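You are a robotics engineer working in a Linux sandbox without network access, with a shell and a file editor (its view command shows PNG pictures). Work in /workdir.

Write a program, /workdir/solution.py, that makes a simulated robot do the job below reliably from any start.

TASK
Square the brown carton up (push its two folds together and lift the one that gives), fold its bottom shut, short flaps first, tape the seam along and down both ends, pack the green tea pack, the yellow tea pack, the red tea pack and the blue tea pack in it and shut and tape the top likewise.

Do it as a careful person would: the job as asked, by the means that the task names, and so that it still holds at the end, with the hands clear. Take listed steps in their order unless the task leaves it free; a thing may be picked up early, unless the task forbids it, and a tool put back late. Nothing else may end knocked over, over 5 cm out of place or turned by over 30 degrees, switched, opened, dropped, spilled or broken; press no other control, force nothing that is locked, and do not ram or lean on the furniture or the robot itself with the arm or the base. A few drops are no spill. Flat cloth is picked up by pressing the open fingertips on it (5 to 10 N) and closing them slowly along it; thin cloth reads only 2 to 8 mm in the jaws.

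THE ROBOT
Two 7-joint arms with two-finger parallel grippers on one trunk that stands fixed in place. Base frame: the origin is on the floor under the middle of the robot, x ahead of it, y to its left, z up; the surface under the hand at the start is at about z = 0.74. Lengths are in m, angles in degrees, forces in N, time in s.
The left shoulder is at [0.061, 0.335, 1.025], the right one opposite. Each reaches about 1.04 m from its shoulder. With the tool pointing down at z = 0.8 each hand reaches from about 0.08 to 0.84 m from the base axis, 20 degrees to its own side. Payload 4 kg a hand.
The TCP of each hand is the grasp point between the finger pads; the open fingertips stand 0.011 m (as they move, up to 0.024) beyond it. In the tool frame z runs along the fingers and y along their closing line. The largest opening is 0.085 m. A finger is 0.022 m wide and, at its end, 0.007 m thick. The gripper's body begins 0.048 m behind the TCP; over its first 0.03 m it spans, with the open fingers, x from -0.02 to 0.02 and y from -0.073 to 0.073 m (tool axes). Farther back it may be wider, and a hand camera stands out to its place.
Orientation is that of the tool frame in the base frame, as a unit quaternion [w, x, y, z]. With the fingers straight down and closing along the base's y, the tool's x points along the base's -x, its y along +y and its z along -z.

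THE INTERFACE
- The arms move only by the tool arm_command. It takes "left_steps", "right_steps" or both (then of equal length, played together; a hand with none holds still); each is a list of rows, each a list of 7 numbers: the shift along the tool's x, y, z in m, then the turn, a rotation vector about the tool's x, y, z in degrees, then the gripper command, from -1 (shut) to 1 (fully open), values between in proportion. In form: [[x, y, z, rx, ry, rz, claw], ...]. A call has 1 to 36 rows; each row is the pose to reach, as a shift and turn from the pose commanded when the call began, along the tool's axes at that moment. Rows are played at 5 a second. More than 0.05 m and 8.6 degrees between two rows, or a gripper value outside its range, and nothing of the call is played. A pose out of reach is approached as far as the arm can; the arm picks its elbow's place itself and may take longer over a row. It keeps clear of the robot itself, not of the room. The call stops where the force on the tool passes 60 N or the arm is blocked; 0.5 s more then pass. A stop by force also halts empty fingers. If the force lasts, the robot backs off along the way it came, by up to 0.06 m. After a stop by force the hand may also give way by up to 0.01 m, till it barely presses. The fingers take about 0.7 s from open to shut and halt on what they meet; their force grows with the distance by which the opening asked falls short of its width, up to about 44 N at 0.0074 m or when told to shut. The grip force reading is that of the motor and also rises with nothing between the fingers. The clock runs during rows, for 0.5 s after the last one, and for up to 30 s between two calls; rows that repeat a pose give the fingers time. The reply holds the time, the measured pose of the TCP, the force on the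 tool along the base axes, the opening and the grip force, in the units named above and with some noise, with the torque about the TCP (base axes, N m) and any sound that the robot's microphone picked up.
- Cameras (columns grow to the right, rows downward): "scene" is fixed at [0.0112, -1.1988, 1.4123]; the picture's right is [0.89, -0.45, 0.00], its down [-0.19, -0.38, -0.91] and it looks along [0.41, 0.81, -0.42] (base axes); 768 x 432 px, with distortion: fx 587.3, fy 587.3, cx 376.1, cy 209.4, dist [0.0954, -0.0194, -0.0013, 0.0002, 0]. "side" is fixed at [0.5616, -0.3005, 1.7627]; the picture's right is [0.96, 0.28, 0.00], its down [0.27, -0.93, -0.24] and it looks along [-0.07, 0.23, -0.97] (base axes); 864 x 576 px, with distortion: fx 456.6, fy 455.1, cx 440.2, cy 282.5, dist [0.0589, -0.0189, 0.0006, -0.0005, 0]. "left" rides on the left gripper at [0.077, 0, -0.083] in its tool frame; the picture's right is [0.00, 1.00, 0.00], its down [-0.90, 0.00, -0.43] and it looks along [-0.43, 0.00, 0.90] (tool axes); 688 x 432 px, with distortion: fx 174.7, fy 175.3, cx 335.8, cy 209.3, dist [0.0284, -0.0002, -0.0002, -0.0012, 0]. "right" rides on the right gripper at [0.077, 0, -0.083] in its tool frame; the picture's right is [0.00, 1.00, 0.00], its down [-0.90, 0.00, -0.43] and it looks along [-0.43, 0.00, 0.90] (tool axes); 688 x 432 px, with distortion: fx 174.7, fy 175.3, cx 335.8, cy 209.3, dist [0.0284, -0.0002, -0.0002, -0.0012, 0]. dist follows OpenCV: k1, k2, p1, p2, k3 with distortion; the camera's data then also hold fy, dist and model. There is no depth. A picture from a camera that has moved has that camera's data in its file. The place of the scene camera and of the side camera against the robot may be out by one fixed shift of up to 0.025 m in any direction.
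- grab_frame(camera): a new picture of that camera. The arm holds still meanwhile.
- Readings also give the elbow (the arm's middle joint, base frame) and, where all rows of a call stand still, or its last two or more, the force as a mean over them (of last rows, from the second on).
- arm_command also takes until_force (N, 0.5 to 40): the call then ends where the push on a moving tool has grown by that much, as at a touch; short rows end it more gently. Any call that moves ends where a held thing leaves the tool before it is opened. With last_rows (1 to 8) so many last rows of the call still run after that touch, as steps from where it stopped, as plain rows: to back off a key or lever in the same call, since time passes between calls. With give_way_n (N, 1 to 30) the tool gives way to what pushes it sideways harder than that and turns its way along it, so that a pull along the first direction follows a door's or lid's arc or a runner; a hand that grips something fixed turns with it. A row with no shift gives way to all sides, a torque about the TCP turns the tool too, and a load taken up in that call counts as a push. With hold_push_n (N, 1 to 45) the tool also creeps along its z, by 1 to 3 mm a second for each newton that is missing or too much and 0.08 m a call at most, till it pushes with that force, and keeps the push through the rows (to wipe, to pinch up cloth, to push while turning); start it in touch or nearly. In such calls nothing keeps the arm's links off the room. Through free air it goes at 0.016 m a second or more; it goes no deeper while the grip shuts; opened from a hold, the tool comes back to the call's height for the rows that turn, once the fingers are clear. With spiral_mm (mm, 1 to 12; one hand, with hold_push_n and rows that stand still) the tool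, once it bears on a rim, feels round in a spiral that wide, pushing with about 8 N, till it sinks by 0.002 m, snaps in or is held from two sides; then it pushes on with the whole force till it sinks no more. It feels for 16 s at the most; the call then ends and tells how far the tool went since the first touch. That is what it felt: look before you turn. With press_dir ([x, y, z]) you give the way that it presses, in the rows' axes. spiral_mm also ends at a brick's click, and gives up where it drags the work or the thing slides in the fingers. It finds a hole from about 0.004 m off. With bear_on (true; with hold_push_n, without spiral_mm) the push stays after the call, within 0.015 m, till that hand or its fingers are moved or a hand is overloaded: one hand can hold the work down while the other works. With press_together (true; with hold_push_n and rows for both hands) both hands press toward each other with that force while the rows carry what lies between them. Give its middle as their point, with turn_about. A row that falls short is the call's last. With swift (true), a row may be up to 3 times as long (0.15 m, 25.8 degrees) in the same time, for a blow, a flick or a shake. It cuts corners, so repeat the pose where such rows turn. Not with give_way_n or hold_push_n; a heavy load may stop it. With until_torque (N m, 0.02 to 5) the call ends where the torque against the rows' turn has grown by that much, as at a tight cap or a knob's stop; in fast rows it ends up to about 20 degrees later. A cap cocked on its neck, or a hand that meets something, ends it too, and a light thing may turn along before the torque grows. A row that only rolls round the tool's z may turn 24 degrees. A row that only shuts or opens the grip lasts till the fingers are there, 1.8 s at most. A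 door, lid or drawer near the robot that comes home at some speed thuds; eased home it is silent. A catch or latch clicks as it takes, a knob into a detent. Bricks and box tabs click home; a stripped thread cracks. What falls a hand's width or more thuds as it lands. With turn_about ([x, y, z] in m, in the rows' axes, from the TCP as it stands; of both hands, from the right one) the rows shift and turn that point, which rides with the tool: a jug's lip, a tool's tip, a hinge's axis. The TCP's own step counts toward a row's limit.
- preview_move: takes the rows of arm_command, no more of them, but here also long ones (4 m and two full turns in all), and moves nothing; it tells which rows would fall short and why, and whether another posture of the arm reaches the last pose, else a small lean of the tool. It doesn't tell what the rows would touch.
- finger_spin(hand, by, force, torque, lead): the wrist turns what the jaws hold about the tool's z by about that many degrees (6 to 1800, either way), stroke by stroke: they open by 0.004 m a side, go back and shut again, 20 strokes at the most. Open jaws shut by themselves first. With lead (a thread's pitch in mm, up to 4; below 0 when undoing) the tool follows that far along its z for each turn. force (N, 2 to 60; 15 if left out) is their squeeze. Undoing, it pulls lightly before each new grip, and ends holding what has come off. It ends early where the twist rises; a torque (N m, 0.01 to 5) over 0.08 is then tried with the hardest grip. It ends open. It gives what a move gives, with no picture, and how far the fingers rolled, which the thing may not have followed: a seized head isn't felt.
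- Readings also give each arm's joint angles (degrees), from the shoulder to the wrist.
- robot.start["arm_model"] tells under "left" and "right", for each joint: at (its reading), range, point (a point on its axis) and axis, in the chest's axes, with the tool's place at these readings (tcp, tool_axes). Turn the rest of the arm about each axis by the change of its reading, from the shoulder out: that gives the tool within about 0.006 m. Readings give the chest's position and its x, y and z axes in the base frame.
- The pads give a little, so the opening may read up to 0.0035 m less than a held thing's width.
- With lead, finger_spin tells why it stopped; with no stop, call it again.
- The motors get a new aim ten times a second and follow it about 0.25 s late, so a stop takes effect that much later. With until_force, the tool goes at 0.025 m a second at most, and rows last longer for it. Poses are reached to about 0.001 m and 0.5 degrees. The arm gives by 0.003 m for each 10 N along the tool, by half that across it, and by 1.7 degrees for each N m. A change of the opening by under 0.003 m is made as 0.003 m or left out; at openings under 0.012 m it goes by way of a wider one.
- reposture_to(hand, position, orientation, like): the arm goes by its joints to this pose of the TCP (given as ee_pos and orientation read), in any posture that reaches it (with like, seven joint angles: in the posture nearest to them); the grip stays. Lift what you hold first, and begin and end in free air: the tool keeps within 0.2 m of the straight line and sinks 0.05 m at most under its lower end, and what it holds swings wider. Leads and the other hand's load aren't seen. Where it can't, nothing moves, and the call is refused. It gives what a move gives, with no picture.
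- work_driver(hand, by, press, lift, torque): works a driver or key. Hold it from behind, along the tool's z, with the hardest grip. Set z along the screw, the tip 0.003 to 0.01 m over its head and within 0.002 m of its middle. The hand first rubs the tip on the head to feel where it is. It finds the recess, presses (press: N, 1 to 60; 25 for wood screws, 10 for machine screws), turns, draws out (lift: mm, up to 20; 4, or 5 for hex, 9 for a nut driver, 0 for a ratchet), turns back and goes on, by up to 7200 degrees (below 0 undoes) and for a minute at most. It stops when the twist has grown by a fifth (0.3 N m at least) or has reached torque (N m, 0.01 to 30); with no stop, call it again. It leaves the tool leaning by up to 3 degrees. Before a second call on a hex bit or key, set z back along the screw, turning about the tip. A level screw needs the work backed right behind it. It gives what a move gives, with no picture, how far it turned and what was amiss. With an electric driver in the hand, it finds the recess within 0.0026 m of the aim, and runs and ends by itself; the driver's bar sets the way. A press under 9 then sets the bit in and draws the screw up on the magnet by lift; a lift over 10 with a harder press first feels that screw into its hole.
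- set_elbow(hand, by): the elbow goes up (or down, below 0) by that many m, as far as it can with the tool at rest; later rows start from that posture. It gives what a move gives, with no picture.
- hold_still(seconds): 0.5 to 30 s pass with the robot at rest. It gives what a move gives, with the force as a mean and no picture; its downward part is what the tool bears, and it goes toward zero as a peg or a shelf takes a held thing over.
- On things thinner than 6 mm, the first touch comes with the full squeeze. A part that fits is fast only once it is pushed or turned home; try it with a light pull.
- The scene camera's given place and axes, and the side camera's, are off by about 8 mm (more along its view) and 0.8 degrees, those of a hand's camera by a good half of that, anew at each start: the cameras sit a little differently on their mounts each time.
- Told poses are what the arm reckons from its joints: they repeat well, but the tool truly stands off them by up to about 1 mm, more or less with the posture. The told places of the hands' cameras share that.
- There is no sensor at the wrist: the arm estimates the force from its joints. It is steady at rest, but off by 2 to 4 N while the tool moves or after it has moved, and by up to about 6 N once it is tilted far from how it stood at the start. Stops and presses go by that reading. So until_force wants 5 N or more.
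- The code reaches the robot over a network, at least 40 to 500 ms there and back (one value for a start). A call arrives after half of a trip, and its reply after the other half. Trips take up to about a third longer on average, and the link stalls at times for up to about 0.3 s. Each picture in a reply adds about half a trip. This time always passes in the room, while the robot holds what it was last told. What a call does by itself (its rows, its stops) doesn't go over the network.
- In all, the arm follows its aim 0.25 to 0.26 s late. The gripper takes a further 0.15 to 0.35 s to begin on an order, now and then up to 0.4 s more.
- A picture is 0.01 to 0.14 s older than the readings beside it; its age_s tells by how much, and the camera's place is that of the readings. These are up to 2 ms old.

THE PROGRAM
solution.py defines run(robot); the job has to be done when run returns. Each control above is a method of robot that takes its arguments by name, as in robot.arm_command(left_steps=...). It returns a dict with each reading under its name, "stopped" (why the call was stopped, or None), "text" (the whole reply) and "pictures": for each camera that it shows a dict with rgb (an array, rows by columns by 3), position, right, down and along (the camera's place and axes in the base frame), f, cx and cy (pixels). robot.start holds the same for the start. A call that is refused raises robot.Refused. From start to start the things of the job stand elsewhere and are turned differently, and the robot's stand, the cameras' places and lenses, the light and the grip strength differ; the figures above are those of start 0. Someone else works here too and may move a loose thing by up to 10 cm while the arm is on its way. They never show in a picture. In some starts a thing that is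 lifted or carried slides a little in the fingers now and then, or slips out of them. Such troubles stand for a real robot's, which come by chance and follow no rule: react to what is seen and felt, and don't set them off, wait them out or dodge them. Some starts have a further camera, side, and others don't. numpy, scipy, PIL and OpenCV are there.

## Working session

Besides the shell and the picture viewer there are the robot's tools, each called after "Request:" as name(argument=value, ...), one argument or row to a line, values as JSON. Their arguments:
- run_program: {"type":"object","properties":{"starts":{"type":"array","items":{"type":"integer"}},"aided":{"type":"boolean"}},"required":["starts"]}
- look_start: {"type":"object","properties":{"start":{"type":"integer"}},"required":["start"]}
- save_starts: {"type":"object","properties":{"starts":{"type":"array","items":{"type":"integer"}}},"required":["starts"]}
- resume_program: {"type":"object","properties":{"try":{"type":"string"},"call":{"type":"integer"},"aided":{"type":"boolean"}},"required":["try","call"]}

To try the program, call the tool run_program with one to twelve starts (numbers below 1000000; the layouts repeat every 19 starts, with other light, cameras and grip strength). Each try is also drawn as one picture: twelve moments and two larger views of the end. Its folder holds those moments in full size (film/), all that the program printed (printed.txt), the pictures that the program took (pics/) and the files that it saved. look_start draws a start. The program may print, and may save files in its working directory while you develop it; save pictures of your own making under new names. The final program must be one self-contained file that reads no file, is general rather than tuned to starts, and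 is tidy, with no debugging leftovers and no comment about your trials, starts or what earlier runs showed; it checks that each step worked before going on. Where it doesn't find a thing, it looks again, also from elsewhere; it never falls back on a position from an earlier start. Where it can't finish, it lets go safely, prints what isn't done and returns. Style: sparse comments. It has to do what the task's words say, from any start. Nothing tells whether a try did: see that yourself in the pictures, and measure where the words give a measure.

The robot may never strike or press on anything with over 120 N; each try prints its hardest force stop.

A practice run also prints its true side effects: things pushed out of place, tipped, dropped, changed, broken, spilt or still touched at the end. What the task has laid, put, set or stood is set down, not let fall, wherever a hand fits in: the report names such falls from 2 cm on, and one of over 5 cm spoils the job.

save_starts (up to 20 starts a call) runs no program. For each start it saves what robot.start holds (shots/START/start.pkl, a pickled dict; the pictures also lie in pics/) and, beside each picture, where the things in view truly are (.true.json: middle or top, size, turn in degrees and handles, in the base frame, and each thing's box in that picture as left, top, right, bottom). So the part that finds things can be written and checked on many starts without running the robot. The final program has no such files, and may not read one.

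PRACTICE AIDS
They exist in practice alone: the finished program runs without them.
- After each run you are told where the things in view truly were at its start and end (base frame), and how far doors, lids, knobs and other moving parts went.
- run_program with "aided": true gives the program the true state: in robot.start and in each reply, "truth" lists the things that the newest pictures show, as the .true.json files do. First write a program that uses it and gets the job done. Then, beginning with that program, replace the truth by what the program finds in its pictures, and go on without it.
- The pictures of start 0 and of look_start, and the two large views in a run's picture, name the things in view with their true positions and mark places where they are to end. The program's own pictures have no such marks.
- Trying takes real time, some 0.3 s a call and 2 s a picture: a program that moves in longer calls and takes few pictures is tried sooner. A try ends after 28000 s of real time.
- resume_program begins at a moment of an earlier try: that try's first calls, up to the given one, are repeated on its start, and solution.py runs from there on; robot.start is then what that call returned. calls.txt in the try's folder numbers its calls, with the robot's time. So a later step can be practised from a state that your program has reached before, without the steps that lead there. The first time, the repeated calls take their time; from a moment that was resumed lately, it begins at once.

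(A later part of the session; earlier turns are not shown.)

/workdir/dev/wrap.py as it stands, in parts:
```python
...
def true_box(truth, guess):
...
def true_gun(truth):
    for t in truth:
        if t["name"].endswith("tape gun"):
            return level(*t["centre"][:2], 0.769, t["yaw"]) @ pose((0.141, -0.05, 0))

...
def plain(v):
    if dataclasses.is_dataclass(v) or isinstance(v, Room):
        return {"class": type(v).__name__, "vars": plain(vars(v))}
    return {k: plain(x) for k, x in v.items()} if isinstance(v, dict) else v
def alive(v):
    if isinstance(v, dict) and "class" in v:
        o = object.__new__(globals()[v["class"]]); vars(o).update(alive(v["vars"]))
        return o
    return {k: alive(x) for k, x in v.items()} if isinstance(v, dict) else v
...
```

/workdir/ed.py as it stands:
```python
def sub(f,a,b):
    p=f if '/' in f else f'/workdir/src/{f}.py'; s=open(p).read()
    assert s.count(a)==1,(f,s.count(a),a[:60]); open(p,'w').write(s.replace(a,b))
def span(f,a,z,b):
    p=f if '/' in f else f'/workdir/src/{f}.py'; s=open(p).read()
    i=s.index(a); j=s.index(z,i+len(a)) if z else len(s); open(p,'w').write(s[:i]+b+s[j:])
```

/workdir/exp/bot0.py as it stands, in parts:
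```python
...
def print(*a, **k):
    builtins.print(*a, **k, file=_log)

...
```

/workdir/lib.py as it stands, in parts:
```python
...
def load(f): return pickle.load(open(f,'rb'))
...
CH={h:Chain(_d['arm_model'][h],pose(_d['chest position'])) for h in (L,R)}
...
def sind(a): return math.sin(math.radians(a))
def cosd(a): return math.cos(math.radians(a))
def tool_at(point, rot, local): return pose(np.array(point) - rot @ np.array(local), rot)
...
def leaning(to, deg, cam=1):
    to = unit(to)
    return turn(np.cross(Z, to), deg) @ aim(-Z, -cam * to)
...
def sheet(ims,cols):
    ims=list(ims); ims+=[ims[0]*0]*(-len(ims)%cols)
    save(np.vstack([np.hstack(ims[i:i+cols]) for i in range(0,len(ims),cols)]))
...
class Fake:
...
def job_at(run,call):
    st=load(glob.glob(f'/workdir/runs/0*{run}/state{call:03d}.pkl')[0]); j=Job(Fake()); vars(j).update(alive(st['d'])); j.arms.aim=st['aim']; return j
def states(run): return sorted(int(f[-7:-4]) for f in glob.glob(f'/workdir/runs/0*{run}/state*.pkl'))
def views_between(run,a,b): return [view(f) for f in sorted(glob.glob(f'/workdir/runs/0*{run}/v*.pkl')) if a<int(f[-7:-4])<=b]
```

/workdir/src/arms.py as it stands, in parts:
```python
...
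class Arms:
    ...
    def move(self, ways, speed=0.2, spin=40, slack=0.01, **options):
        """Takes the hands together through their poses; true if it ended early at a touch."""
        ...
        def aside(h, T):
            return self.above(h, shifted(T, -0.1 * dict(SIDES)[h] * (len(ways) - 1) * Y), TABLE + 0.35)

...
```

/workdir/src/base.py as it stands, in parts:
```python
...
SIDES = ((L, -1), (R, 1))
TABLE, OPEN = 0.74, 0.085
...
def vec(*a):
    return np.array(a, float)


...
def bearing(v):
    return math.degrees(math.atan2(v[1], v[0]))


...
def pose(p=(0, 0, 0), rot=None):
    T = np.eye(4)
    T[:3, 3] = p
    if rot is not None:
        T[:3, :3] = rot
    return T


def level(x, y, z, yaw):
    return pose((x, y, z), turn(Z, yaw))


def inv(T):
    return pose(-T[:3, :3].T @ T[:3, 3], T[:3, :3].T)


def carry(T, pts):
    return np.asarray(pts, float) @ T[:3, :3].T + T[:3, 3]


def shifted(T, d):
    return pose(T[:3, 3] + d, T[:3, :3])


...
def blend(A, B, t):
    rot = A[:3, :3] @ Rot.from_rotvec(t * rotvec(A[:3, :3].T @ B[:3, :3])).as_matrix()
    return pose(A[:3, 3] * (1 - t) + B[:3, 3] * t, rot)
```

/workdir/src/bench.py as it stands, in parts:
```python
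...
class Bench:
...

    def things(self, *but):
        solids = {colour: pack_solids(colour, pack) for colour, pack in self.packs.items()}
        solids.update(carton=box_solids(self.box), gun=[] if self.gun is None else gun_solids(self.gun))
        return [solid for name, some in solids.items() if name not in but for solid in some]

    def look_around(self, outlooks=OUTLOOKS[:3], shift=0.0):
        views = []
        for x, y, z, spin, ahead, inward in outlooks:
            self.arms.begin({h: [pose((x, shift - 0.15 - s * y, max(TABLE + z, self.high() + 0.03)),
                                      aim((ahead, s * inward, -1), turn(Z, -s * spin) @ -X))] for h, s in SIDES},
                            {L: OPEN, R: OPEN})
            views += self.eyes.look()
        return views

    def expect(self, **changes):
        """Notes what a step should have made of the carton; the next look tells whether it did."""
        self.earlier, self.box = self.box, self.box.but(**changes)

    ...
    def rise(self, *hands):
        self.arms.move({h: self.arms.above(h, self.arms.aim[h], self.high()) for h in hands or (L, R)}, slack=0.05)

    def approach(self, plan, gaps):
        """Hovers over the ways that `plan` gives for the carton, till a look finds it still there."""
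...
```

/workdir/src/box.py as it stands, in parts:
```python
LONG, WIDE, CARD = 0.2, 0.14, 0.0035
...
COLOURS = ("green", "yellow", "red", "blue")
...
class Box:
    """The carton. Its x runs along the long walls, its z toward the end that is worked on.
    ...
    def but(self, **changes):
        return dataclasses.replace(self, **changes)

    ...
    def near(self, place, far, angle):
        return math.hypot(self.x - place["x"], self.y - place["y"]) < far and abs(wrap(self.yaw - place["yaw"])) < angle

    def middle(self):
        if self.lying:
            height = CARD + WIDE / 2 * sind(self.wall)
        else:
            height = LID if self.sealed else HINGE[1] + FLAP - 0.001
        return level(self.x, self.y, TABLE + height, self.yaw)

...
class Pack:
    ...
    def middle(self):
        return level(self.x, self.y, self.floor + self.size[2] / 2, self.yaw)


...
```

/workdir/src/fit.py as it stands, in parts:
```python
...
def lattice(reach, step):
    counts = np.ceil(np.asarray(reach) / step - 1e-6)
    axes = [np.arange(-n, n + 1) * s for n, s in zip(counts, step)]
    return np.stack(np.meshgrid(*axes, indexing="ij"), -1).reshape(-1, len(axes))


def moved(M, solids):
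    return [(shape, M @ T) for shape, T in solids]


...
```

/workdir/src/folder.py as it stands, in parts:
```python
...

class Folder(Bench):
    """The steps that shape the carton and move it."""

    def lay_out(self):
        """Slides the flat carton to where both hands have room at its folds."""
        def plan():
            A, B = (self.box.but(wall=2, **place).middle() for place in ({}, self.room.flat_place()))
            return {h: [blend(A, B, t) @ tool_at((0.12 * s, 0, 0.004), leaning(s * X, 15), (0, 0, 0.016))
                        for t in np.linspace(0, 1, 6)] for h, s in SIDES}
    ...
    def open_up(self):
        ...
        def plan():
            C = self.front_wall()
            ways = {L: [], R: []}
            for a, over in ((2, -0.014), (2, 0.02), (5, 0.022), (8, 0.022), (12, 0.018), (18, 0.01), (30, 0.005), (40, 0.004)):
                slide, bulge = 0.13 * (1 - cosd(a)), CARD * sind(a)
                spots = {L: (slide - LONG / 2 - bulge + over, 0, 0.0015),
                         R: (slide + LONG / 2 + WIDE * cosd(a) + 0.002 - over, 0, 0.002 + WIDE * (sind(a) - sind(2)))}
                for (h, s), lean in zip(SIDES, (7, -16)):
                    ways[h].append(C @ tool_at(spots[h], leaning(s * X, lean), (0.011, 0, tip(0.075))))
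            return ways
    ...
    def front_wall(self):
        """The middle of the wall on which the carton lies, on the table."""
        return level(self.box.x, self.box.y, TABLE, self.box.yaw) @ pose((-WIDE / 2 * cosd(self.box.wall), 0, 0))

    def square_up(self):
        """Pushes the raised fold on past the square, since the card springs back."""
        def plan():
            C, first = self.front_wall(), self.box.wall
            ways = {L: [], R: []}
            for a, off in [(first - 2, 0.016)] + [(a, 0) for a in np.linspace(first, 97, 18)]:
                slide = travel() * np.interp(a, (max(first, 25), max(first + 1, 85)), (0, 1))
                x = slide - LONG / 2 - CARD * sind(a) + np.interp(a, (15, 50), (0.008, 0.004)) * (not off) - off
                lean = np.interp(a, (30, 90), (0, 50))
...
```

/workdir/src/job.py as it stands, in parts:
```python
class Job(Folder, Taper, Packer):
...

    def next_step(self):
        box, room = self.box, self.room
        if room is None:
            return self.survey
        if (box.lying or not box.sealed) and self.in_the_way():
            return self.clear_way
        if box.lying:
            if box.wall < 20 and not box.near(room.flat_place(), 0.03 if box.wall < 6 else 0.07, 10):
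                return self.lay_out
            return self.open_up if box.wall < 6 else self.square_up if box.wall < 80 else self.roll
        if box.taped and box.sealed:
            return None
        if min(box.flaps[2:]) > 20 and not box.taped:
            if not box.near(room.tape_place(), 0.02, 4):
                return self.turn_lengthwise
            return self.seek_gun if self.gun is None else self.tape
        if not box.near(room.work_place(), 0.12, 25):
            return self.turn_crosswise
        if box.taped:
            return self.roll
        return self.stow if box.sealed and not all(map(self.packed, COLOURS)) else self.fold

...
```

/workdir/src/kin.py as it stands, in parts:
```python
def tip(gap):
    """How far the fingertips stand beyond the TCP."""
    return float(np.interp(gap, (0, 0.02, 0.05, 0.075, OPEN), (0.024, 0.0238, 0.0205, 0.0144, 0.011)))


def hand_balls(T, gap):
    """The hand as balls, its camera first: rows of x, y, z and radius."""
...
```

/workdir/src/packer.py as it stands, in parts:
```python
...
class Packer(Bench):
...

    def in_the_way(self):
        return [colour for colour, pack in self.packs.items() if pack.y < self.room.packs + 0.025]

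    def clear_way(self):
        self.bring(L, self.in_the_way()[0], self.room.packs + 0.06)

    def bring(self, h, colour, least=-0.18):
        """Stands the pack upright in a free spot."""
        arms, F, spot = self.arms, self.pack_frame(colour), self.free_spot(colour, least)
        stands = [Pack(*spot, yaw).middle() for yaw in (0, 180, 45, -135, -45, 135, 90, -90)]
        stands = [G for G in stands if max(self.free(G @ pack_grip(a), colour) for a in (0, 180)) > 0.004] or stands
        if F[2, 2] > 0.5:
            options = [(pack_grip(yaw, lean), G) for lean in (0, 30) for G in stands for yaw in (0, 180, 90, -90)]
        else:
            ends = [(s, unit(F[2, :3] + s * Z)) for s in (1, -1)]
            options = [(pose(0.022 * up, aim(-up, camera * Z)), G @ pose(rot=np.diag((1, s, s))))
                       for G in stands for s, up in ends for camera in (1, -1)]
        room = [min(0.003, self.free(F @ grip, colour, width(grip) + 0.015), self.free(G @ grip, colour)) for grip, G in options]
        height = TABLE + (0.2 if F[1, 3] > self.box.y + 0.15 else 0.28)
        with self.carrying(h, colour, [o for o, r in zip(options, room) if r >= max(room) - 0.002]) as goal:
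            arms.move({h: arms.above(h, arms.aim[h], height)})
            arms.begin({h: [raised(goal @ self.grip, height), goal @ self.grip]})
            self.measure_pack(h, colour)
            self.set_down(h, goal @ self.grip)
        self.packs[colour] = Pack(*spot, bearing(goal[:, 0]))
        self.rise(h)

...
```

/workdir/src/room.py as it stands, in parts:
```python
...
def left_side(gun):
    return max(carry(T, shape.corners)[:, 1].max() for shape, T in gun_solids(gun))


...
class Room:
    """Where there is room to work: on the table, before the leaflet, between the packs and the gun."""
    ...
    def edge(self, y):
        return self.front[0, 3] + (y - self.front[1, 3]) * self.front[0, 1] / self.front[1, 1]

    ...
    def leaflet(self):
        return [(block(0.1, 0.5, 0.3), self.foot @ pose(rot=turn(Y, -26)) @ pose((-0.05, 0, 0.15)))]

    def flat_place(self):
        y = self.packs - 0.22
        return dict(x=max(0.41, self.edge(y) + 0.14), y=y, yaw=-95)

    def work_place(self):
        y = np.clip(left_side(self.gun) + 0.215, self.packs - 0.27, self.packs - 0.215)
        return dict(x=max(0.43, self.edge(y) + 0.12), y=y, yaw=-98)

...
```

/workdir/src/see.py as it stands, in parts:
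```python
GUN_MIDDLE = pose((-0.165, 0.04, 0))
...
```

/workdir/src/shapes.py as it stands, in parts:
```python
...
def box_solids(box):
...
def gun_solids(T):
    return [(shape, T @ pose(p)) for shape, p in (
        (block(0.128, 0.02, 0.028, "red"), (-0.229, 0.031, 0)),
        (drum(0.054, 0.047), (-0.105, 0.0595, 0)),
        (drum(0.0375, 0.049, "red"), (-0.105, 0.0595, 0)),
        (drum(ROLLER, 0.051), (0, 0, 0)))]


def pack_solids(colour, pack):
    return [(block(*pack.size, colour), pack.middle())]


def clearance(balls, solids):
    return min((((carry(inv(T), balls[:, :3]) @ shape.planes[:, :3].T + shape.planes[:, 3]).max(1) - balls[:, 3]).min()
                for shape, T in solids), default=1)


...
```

```bash
cd /workdir; ./lg 48_start26 18 33 150;  ./lg 48_start22 20 30 150; ./lg 48_start24 40 53 130; ./py - <<'E'
from lib import *
vs=views_between('48_start26',20,33)[:4]+views_between('48_start22',20,27)[:2]
sheet([cv2.putText(cv2.resize(v.rgb[30:400,110:580],(440,346)),v.name,(2,12),0,.5,(255,255,0)) for v in vs],3)
E
```

```text
21 approach:5 L:F-1,-1,-1 g75.3 R:F2,1,0 g75.3 | 0.396 -0.209 y-85.5 w2.0 f[0 -0 0 0]
~ box 0.53 0.396 -0.210 y-85.6 w2.0 f[0 0 0 0] L err 0.9 0.4 y-0.1 w0.0
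25 open_up:13 L:e1,-1,2 F0,0,3 g75.9 R:F2,0,1 g75.3 
26 open_up:14 L:e0,5,1 F-2,9,4 g75.6 R:e0,-2,1 F3,-4,0 g75.3 | 0.397 -0.222 y-85.8 w39.9 f[0 -0 0 0]
27 open_up:16 R:F1,1,0 g75.3 | 0.398 -0.240 y-85.7 w11.0 f[-0 -0 0 0]
28 open_up:17 L:e-1,-2,1 F-1,-2,3 g75.6 
29 open_up:19 L:F0,1,0 g75.3 R:F1,1,1 g75.3 | 0.398 -0.241 y-85.7 w11.0 f[-0 -0 0 0]
== 2 square_up call 29 cpu 16
30 approach:5 L:F0,-2,1 g75.3 R:F1,-1,2 g50.4 
~ box 0.44 0.398 -0.241 y-85.8 w11.0 f[0 0 0 0] L err 0.9 -0.2 y-0.1 w0.0
~ sweep green 0.22
21 approach:5 L:F1,0,1 g75.2 R:F1,1,-2 g75.2 | 0.543 -0.181 y-84.4 w2.0 f[0 -0 -0 0]
~ box 0.52 0.543 -0.180 y-84.2 w2.0 f[0 0 0 0] L err -0.7 -0.5 y0.1 w0.0
25 lay_out:7 L:F1,0,2 g75.2 R:F2,-1,-1 g75.2 
26 lay_out:8 L:e4,0,6 F4,3,11 g76.8 R:e7,1,7 F7,3,13 g77.2 | 0.464 -0.214 y-94.1 w2.0 f[0 -0 0 0]
27 lay_out:10 L:e0,0,-98 F1,-1,1 g75.2 R:e0,0,-98 F3,1,0 g74.4 | 0.458 -0.215 y-94.2 w2.0 f[0 -0 0 0] >stop3l left-tool
28 lay_out:10 L:F0,0,2 g75.2 R:F1,-1,-1 g74.4 
== 2 open_up call 28 cpu 18
29 approach:5 L:F1,0,1 g75.2 R:F0,0,-1 g74.4 
~ box 0.52 0.458 -0.214 y-94.1 w2.0 f[0 0 0 0] L err -0.3 -0.3 y0.1 w0.0
40 approach:5 L:F-2,0,-1 g74.5 R:F1,1,0 g50.5 | 0.504 -0.205 y-93.7 w19.2 f[0 -0 0 0] off 7mm 4d
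~ box 0.28 0.506 -0.204 y-93.2 w21.0 f[0 0 0 0] L err -0.5 1.5 y0.6 w1.8
~ MOVED gun [ 0.5728 -0.4088] [ 0.57  -0.426]
44 square_up:24 L:F0,0,-2 g74.5 R:F1,0,2 g50.5 | 0.503 -0.202 y-93.0 w14.7 f[0 -0 0 0] off 11mm 6d
45 square_up:25 L:F-1,2,-4 g74.5 R:e0,0,2 F2,-2,8 g52.8 | 0.503 -0.202 y-93.4 w103.6 f[-0 0 0 0] off 11mm 6d
46 square_up:26 R:e0,2,7 F-1,1,15 g51.6 | 0.504 -0.201 y-93.3 w104.8 f[-0 0 0 0] off 12mm 6d
47 square_up:27 L:F-1,0,-1 g74.5 | 0.505 -0.200 y-93.9 w98.6 f[-0 0 1 0]
48 square_up:28 R:e0,1,5 F-1,0,14 g52.5 | 0.507 -0.161 y-93.9 w135.0 f[0 0 1 0]
49 square_up:29 hold_still L:F0,0,-1 g74.5 R:F0,0,14 g52.5 | 0.507 -0.161 y-93.8 w135.0 f[0 0 1 0]
50 square_up:30 R:e6,106,-20 F3,0,1 g49.6 | 0.505 -0.168 y-93.8 w129.5 f[0 0 1 0] >stop3r left-tool
51 square_up:30 L:F-1,0,-1 g74.5 R:F1,1,3 g49.6 | 0.502 -0.213 y-93.8 w89.6 f[-0 0 0 0]
52 square_up:33 L:F-1,0,-1 g74.5 R:F2,0,1 g49.6 | 0.502 -0.213 y-93.7 w89.6 f[-0 0 0 0]
== 4 roll call 52 cpu 21
53 approach:5 L:F0,-1,-4 g60.3 R:F2,2,-2 g60.3 
~ box 0.37 0.501 -0.215 y-93.9 w90.0 f[0 0 0 0] L err 1.6 -0.5 y-0.1 w0.4
```

View /workdir/tmp/a.png

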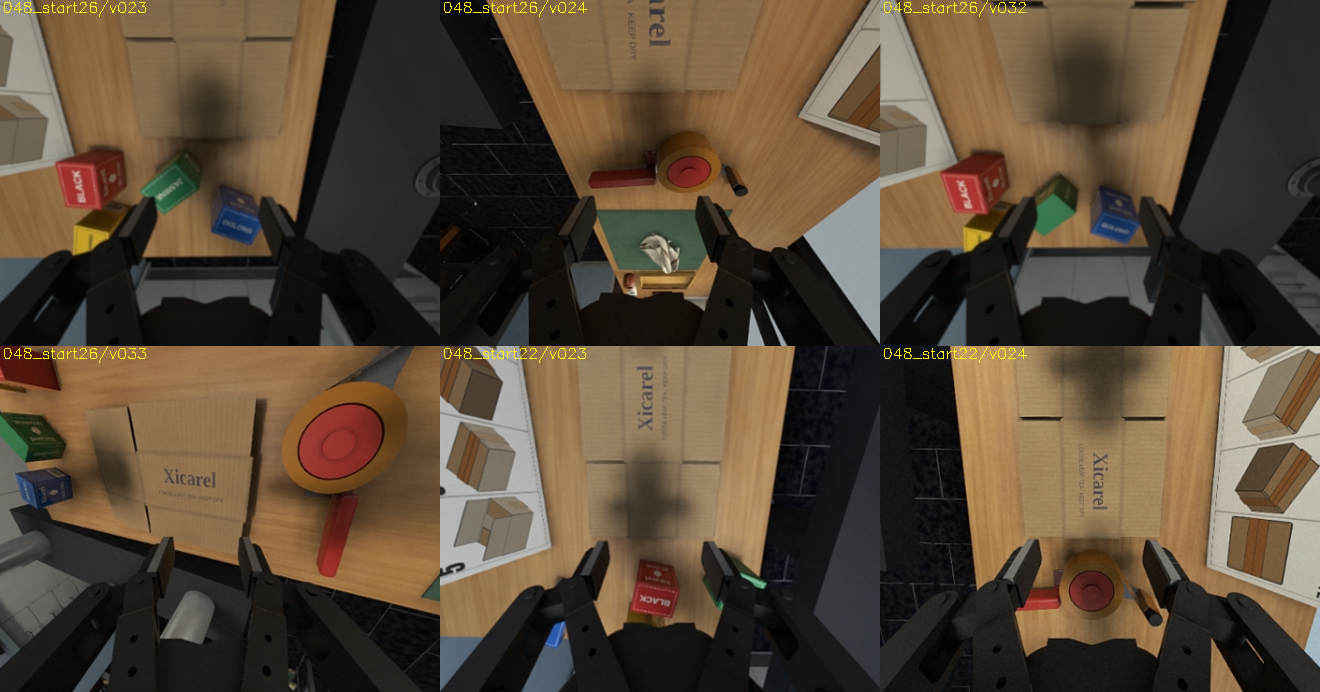

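```bash
cd /workdir; ls shots | tr '\n' ' '; ls shots/3 shots/3/pics; ./py - <<'E'
from lib import *
r=load('tmp/rooms.pkl'); print(type(r), len(r)); print(r[0] if not isinstance(r,dict) else list(r.items())[0])
E
```

```text
0 1 10 11 12 13 14 15 16 17 18 2 3 4 5 6 7 8 9 shots/3:
pics
start.pkl

shots/3/pics:
000_left.json
000_left.png
000_left.true.json
000_right.json
000_right.png
000_right.true.json
000_scene.json
000_scene.png
000_scene.true.json
000_side.json
000_side.png
000_side.true.json
<class 'dict'> 19
(0, {'front': np.float64(0.2720000000000002), 'slope': np.float64(-0.07999999999999974), 'packs': -0.053, 'shoulder': array([ 0.0572, -0.3346,  1.0249]), 'gun': None, 'all': [(0.366, -0.013, 149.0), (0.356, 0.114, -166.0), (0.501, 0.018, -63.0), (0.626, 0.01, -125.0)]})
```

```bash
cd /workdir; cat > tmp/lay.py <<'E'
from lib import *
r=load('tmp/rooms.pkl'); out={}
for s in range(19):
    T=[]
    for f in glob.glob(f'shots/{s}/pics/*.true.json'):
        j=json.load(open(f)); T+=j if isinstance(j,list) else j.get('things',[])
    gun=true_gun(T); leaf=[t for t in T if 'leaflet' in t['name']]
    box=true_box(T,Box(.48,-.25,-90))
    out[s]=dict(gun=gun,leaf=leaf and (*leaf[0]['centre'][:2],leaf[0]['yaw']),box=(box.x,box.y,box.yaw),packs=r[s]['all'],front=float(r[s]['front']))
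    print(s,'front %.2f'%r[s]['front'],'gun',None if gun is None else ((gun@GUN_MIDDLE)[:2,3].round(2),round(bearing(gun[:,0])),round(left_side(gun),3)),'leaf',out[s]['leaf'],'box',np.round(out[s]['box'],2),[(round(p[0],2),round(p[1],2)) for p in r[s]['all']])
pickle.dump(out,open('tmp/layouts.pkl','wb'))
E
./py tmp/lay.py | sed 's/np.float64//g; s/array//g'
```

```text
0 front 0.27 gun None leaf [] box [  0.54  -0.24 -83.21] [(0.37, -0.01), (0.36, 0.11), (0.5, 0.02), (0.63, 0.01)]
1 front 0.36 gun None leaf (0.804, -0.121, -71.0) box [  0.53  -0.28 -97.66] [(0.43, -0.02), (0.41, 0.08), (0.55, -0.01), (0.55, 0.09)]
2 front 0.31 gun None leaf [] box [   0.48   -0.28 -108.7 ] [(0.45, 0.05), (0.43, 0.14), (0.61, 0.02), (0.56, 0.15)]
3 front 0.32 gun None leaf [] box [  0.54  -0.18 -84.4 ] [(0.38, 0.04), (0.52, 0.16), (0.52, 0.07), (0.69, 0.13)]
4 front 0.37 gun None leaf [] box [  0.51  -0.17 -72.45] [(0.53, 0.12), (0.46, 0.21), (0.43, 0.08), (0.74, 0.19)]
5 front 0.37 gun None leaf [] box [  0.52  -0.16 -71.55] [(0.7, 0.23), (0.71, 0.12), (0.54, 0.08), (0.63, 0.12)]
6 front 0.28 gun None leaf (0.786, -0.131, -92.0) box [  0.42  -0.15 -62.62] [(0.39, 0.12), (0.51, 0.09), (0.29, 0.18), (0.54, 0.2)]
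7 front 0.21 gun None leaf (0.734, -0.183, -86.0) box [  0.4   -0.21 -85.52] [(0.44, 0.03), (0.56, 0.14), (0.56, 0.03), (0.33, 0.08)]
8 front 0.33 gun None leaf [] box [  0.51  -0.17 -55.68] [(0.36, 0.21), (0.48, 0.2), (0.41, 0.08), (0.58, 0.12)]
9 front 0.37 gun None leaf (0.903, -0.121, -80.0) box [   0.53   -0.2  -114.72] [(0.66, 0.2), (0.41, 0.17), (0.56, 0.08), (0.56, 0.16)]
10 front 0.28 gun None leaf (0.79, -0.175, -78.0) box [  0.4   -0.17 -87.16] [(0.39, 0.06), (0.33, 0.16), (0.58, 0.08), (0.49, 0.13)]
11 front 0.27 gun None leaf [] box [  0.49  -0.22 -85.09] [(0.39, 0.04), (0.51, 0.14), (0.5, 0.03), (0.38, 0.14)]
12 front 0.27 gun (([ 0.6 , -0.53]), 7, (-0.451)) leaf (0.824, -0.135, -80.0) box [   0.43   -0.23 -109.72] [(0.4, 0.16), (0.3, 0.09), (0.56, 0.03), (0.62, 0.15)]
13 front 0.28 gun None leaf [] box [   0.53   -0.03 -104.52] [(0.39, 0.1), (0.28, 0.19), (0.48, 0.21), (0.39, 0.21)]
14 front 0.31 gun None leaf [] box [  0.45  -0.33 -76.13] [(0.39, -0.08), (0.4, 0.03), (0.5, -0.07), (0.61, 0.08)]
15 front 0.22 gun None leaf (0.707, -0.302, -96.0) box [  0.39  -0.33 -54.68] [(0.32, -0.06), (0.48, 0.01), (0.45, -0.07), (0.49, 0.1)]
16 front 0.21 gun None leaf [] box [  0.4   -0.21 -85.54] [(0.25, 0.16), (0.56, 0.13), (0.24, 0.01), (0.38, 0.08)]
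17 front 0.31 gun None leaf [] box [  0.47  -0.26 -64.3 ] [(0.38, -0.01), (0.64, -0.01), (0.51, 0.04), (0.63, 0.1)]
18 front 0.33 gun None leaf [] box [  0.48  -0.23 -99.  ] [(0.35, 0.01), (0.53, 0.14), (0.63, 0.18), (0.6, 0.04)]
```

```bash
cd /workdir; ./py - <<'E'
from ed import *
span('folder','class Folder(Bench):','    def square_up','''def front_wall(box):
    """The middle of the wall on which the carton lies, on the table."""
    return level(box.x, box.y, TABLE, box.yaw) @ pose((-WIDE / 2 * cosd(box.wall), 0, 0))


def opening(box):
    """Both hands' ways that push the folds together, lift the right one and let go."""
    C, ways = front_wall(box), {L: [], R: []}
    for a, over in ((2, -0.014), (2, 0.02), (5, 0.022), (8, 0.022), (12, 0.018), (18, 0.01), (30, 0.005), (40, 0.004)):
        slide, bulge = 0.13 * (1 - cosd(a)), CARD * sind(a)
        spots = {L: (slide - LONG / 2 - bulge + over, 0, 0.0015),
                 R: (slide + LONG / 2 + WIDE * cosd(a) + 0.002 - over, 0, 0.002 + WIDE * (sind(a) - sind(2)))}
        for (h, s), lean in zip(SIDES, (7, -16)):
            ways[h].append(C @ tool_at(spots[h], leaning(s * X, lean), (0.011, 0, tip(0.075))))
    for h, away in ((L, (-0.012, 0, 0)), (R, (0.045, 0, -0.028))):
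        ways[h].append(shifted(ways[h][-1], C[:3, :3] @ away))
    return ways


@functools.cache
def opening_balls():
    """The room that the carton and the hands take meanwhile."""
    card = itertools.product(np.linspace(-0.165, 0.195, 16), np.linspace(-0.118, 0.118, 11), [TABLE + 0.005], [0.005])
    return np.vstack([*card, *(hand_balls(way[i], 0.075) for way in opening(Box(0, 0, 0)).values() for i in (0, -1))])


class Folder(Bench):
    """The steps that shape the carton and move it."""

    def room_to_open(self, x, y, yaw):
        """How far each thing stays clear while the carton is opened at that place."""
        balls = opening_balls()
        balls = np.column_stack([carry(level(x, y, 0, yaw), balls[:, :3]), balls[:, 3]])
        named = self.named("carton") | {"leaflet": self.room.leaflet()}
        return {name: clearance(balls, solids) for name, solids in named.items()}

    def flat_place(self):
        """Where to open the carton. A pack counts for less than other things, since it can be set aside."""
        def cost(step):
            lacks = {name: max(0, 0.01 - room) for name, room in self.room_to_open(*usual + step).items()}
            return np.abs(step) @ (0.05, 0.05, 0.0002) + sum(min(lack, 0.01) if name in COLOURS else 3 * lack
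                                                             for name, lack in lacks.items())
        y = self.room.packs - 0.225
        usual = vec(max(0.42, self.room.edge(y) + 0.135), y, -95)
        return dict(zip(("x", "y", "yaw"), usual + min(lattice((0.03, 0.06, 10), (0.015, 0.01, 5)), key=cost)))

    def laid_out(self):
        box, place = self.box, self.flat_place()
        if box.wall >= 6:
            return box.near(place, 0.08, 20)
        roomy = min(self.room_to_open(box.x, box.y, box.yaw).values()) > 0.002
        return box.near(place, 0.03, 10) if roomy else box.near(place, 0.01, 3)

    def lay_out(self):
        """Slides the flat carton to where both hands have room at its folds."""
        def plan():
            A, B = (self.box.but(wall=2, **changes).middle() for changes in ({}, place))
            return {h: [blend(A, B, t) @ tool_at((0.12 * s, 0, 0.004), leaning(s * X, 15), (0, 0, 0.016))
                        for t in np.linspace(0, 1, 6)] for h, s in SIDES}
        place = self.flat_place()
        ways = self.approach(plan, {L: 0.075, R: 0.075})
        self.arms.move({h: shifted(w[0], 0.015 * Z) for h, w in ways.items()})
        self.arms.move({h: [shifted(T, -0.006 * Z) for T in w] for h, w in ways.items()}, 0.05, 20)
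        self.expect(**place)
        self.rise()

    def open_up(self):
        """Pushes the folds together and lifts the right one, which gives."""
        ways = self.approach(lambda: opening(self.box), {L: 0.075, R: 0.075})
        self.arms.move({h: w[0] for h, w in ways.items()})
        self.arms.move({h: w[1:-1] for h, w in ways.items()}, 0.05)
        for h in (R, L):
            self.arms.move({h: ways[h][-1]}, 0.05)
        x, y, _ = carry(self.box.middle(), 0.03 * X)
        self.expect(x=x, y=y, wall=12)
        self.rise()

''')
s=open('src/folder.py').read().replace('self.front_wall()','front_wall(self.box)'); open('src/folder.py','w').write(s)
span('room','    def flat_place','    def work_place','')
span('bench','    def things','    def look_around','''    def named(self, *but):
        solids = {colour: pack_solids(colour, pack) for colour, pack in self.packs.items()}
        solids.update(carton=box_solids(self.box), gun=[] if self.gun is None else gun_solids(self.gun))
        return {name: some for name, some in solids.items() if name not in but}

    def things(self, *but):
        return [solid for some in self.named(*but).values() for solid in some]

''')
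sub('folder','''    def room_to_open(self, x, y, yaw):
        """How far each thing stays clear while the carton is opened at that place."""
        balls = opening_balls()
        balls = np.column_stack([carry(level(x, y, 0, yaw), balls[:, :3]), balls[:, 3]])
        named = self.named("carton") | {"leaflet": self.room.leaflet()}
        return {name: clearance(balls, solids) for name, solids in named.items()}
''','''    def room_to_open(self, x, y, yaw):
        """How far each thing stays clear while the carton is opened at that place."""
        named = self.named("carton") | {"leaflet": self.room.leaflet()}
        back = inv(level(x, y, 0, yaw))
        return {name: clearance(opening_balls(), moved(back, solids)) for name, solids in named.items()}
''')
sub('bench','''        solids.update(carton=box_solids(self.box), gun=[] if self.gun is None else gun_solids(self.gun))
''','''        solids["gun"] = [] if self.gun is None else gun_solids(self.gun)
        solids["carton"] = [] if "carton" in but else box_solids(self.box)
''')
span('packer','    def in_the_way','    def bring','')
sub('job','''            if box.wall < 20 and not box.near(room.flat_place(), 0.03 if box.wall < 6 else 0.07, 10):''','''            if box.wall < 20 and not self.laid_out():''')
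sub('job','''    def next_step(self):''','''    def in_the_way(self):
        rooms = self.room_to_open(**self.flat_place()) if self.box.wall < 6 else {}
        return [colour for colour, pack in self.packs.items()
                if pack.y < self.room.packs + 0.025 or rooms.get(colour, 1) < 0.003]

    def clear_way(self):
        beside = self.flat_place()["y"] + 0.275 if self.box.wall < 6 else -1
        self.bring(L, self.in_the_way()[0], max(self.room.packs + 0.06, beside))

    def next_step(self):''')
E
cat > tmp/jobs.py <<'E'
from lib import *
out={}
for d in sorted(glob.glob('runs/04[3-9]*')+glob.glob('runs/05*')):
    r=d[6:]; s=int(r.split('start')[1])%19
    st=states(r)
    if len(st)<2 or st[0]: continue
    j=job_at(r,st[1])
    if not j.packs or j.gun is None: continue
    if not hasattr(j.room,'foot'): j.room=Room(views_between(r,0,st[1]),j.packs.values(),j.gun,CH[R].points[1])
    out[s]=plain({k:v for k,v in vars(j).items() if k in('box','gun','packs','room')})
pickle.dump(out,open('tmp/jobs.pkl','wb')); print(sorted(out))
E
./py tmp/jobs.py; cat >> lib.py <<'E'
def jobs():
    for s,d in sorted(load('/workdir/tmp/jobs.pkl').items()):
        j=Job(Fake()); vars(j).update(alive(d)); yield s,j
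E
./py - <<'E'
from lib import *
import time
for s,j in jobs():
    t=time.process_time(); p=j.flat_place(); t=time.process_time()-t
    print(s,np.round(list(p.values()),3),'usual y %.3f'%(j.room.packs-.225),{k[:3]:round(v*1000) for k,v in j.room_to_open(**p).items() if v<.015},j.in_the_way(),'work',np.round(list(j.room.work_place().values()),3),'%.2fs'%t)
E
```

```text
Traceback (most recent call last):
  File "/workdir/tmp/jobs.py", line 5, in <module>
    st=states(r)
  File "/workdir/lib.py", line 93, in states
    def states(run): return sorted(int(f[-7:-4]) for f in glob.glob(f'/workdir/runs/0*{run}/state*.pkl'))
                            ~~~~~~^^^^^^^^^^^^^^^^^^^^^^^^^^^^^^^^^^^^^^^^^^^^^^^^^^^^^^^^^^^^^^^^^^^^^^^
  File "/workdir/lib.py", line 93, in <genexpr>
    def states(run): return sorted(int(f[-7:-4]) for f in glob.glob(f'/workdir/runs/0*{run}/state*.pkl'))
                                   ~~~^^^^^^^^^^
ValueError: invalid literal for int() with base 10: 'e01'
Traceback (most recent call last):
  File "<stdin>", line 3, in <module>
  File "/workdir/lib.py", line 96, in jobs
    for s,d in sorted(load('/workdir/tmp/jobs.pkl').items()):
                      ~~~~^^^^^^^^^^^^^^^^^^^^^^^^^
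  File "/workdir/lib.py", line 6, in load
    def load(f): return pickle.load(open(f,'rb'))
                                    ~~~~^^^^^^^^
FileNotFoundError: [Errno 2] No such file or directory: '/workdir/tmp/jobs.pkl'
```

```bash
cd /workdir; ls runs/04[0-6]*/state* | awk -F/ '{a[$2]=a[$2]" "substr($3,6,3)} END{for(k in a)print k,a[k]}' | sort | cut -c1-120; sed -i 's/04\[3-9\]/04[4-9]/' tmp/jobs.py; ./py tmp/jobs.py; cat > tmp/t.py <<'E'
from lib import *
import time
for s,j in jobs():
    t=time.process_time(); p=j.flat_place(); t=time.process_time()-t
    print(s,np.round(list(p.values()),3),'usual y %.3f'%(j.room.packs-.225),{k[:3]:round(v*1000) for k,v in j.room_to_open(**p).items() if v<.015},j.in_the_way(),'work',np.round(list(j.room.work_place().values()),3),'%.2fs'%t)
E
./py tmp/t.py
```

```text
041_start18  07. 08.
042_start18  11.
043_start14  00. 01. 02. 03. 04. 05. 06. 07. 08. 09. 10. 11. 12. 13. 14.
043_start18  00. 01. 02. 03. 04. 05. 06. 07. 08. 09. 10. 11. 12. 13.
043_start9  00. 01. 02. 03. 04. 05. 06. 07. 08. 09. 10. 11.
044_start16  000 022 030 039 052 062 079 090 158 166 174
046_start14  000 020 028 037 051 061 078 089 156 221 288 357
046_start16  000 022 030 039 053 063 080 091 155 166 178 188 206 224 241 257 275 293 311 330 342
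046_start9  000 020 028 038 050 060 077 086 150 161 173 185 201 209 227 245 263 279 297 316 327 393 458 523 532
[1, 2, 3, 4, 5, 6, 7, 8, 9, 12, 13, 14, 15, 16]
1 [  0.5    -0.299 -95.   ] usual y -0.289 {'red': 15, 'gun': 13} [] work [  0.485  -0.288 -98.   ] 0.12s
2 [  0.447  -0.259 -95.   ] usual y -0.249 {'gre': 15} [] work [  0.432  -0.247 -98.   ] 0.10s
3 [   0.418   -0.22  -105.   ] usual y -0.220 {'gre': 9} [] work [  0.432  -0.21  -98.   ] 0.10s
4 [  0.497  -0.204 -95.   ] usual y -0.184 {} [] work [  0.483  -0.196 -98.   ] 0.10s
5 [   0.483   -0.164 -100.   ] usual y -0.184 {'red': -21, 'gun': 10} ['red'] work [  0.482  -0.174 -98.   ] 0.10s
6 [  0.42   -0.188 -95.   ] usual y -0.178 {} [] work [  0.43   -0.207 -98.   ] 0.10s
7 [  0.42   -0.209 -95.   ] usual y -0.239 {'gre': -21, 'gun': 11} ['green'] work [  0.43   -0.229 -98.   ] 0.10s
8 [  0.448  -0.213 -95.   ] usual y -0.183 {} [] work [  0.434  -0.199 -98.   ] 0.10s
9 [  0.499  -0.218 -95.   ] usual y -0.188 {'red': 13} [] work [  0.486  -0.209 -98.   ] 0.10s
12 [  0.42   -0.235 -95.   ] usual y -0.235 {} [] work [  0.43   -0.237 -98.   ] 0.10s
13 [  0.42   -0.189 -95.   ] usual y -0.169 {'gre': 15} [] work [  0.43   -0.182 -98.   ] 0.10s
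14 [   0.415   -0.36  -100.   ] usual y -0.300 {'red': 9} ['green', 'red'] work [  0.433  -0.344 -98.   ] 0.10s
15 [  0.39  -0.34 -95.  ] usual y -0.300 {'red': 9} ['green', 'red'] work [  0.43   -0.345 -98.   ] 0.10s
16 [   0.42    -0.214 -100.   ] usual y -0.254 {'gun': 11} [] work [  0.43   -0.244 -98.   ] 0.10s
```

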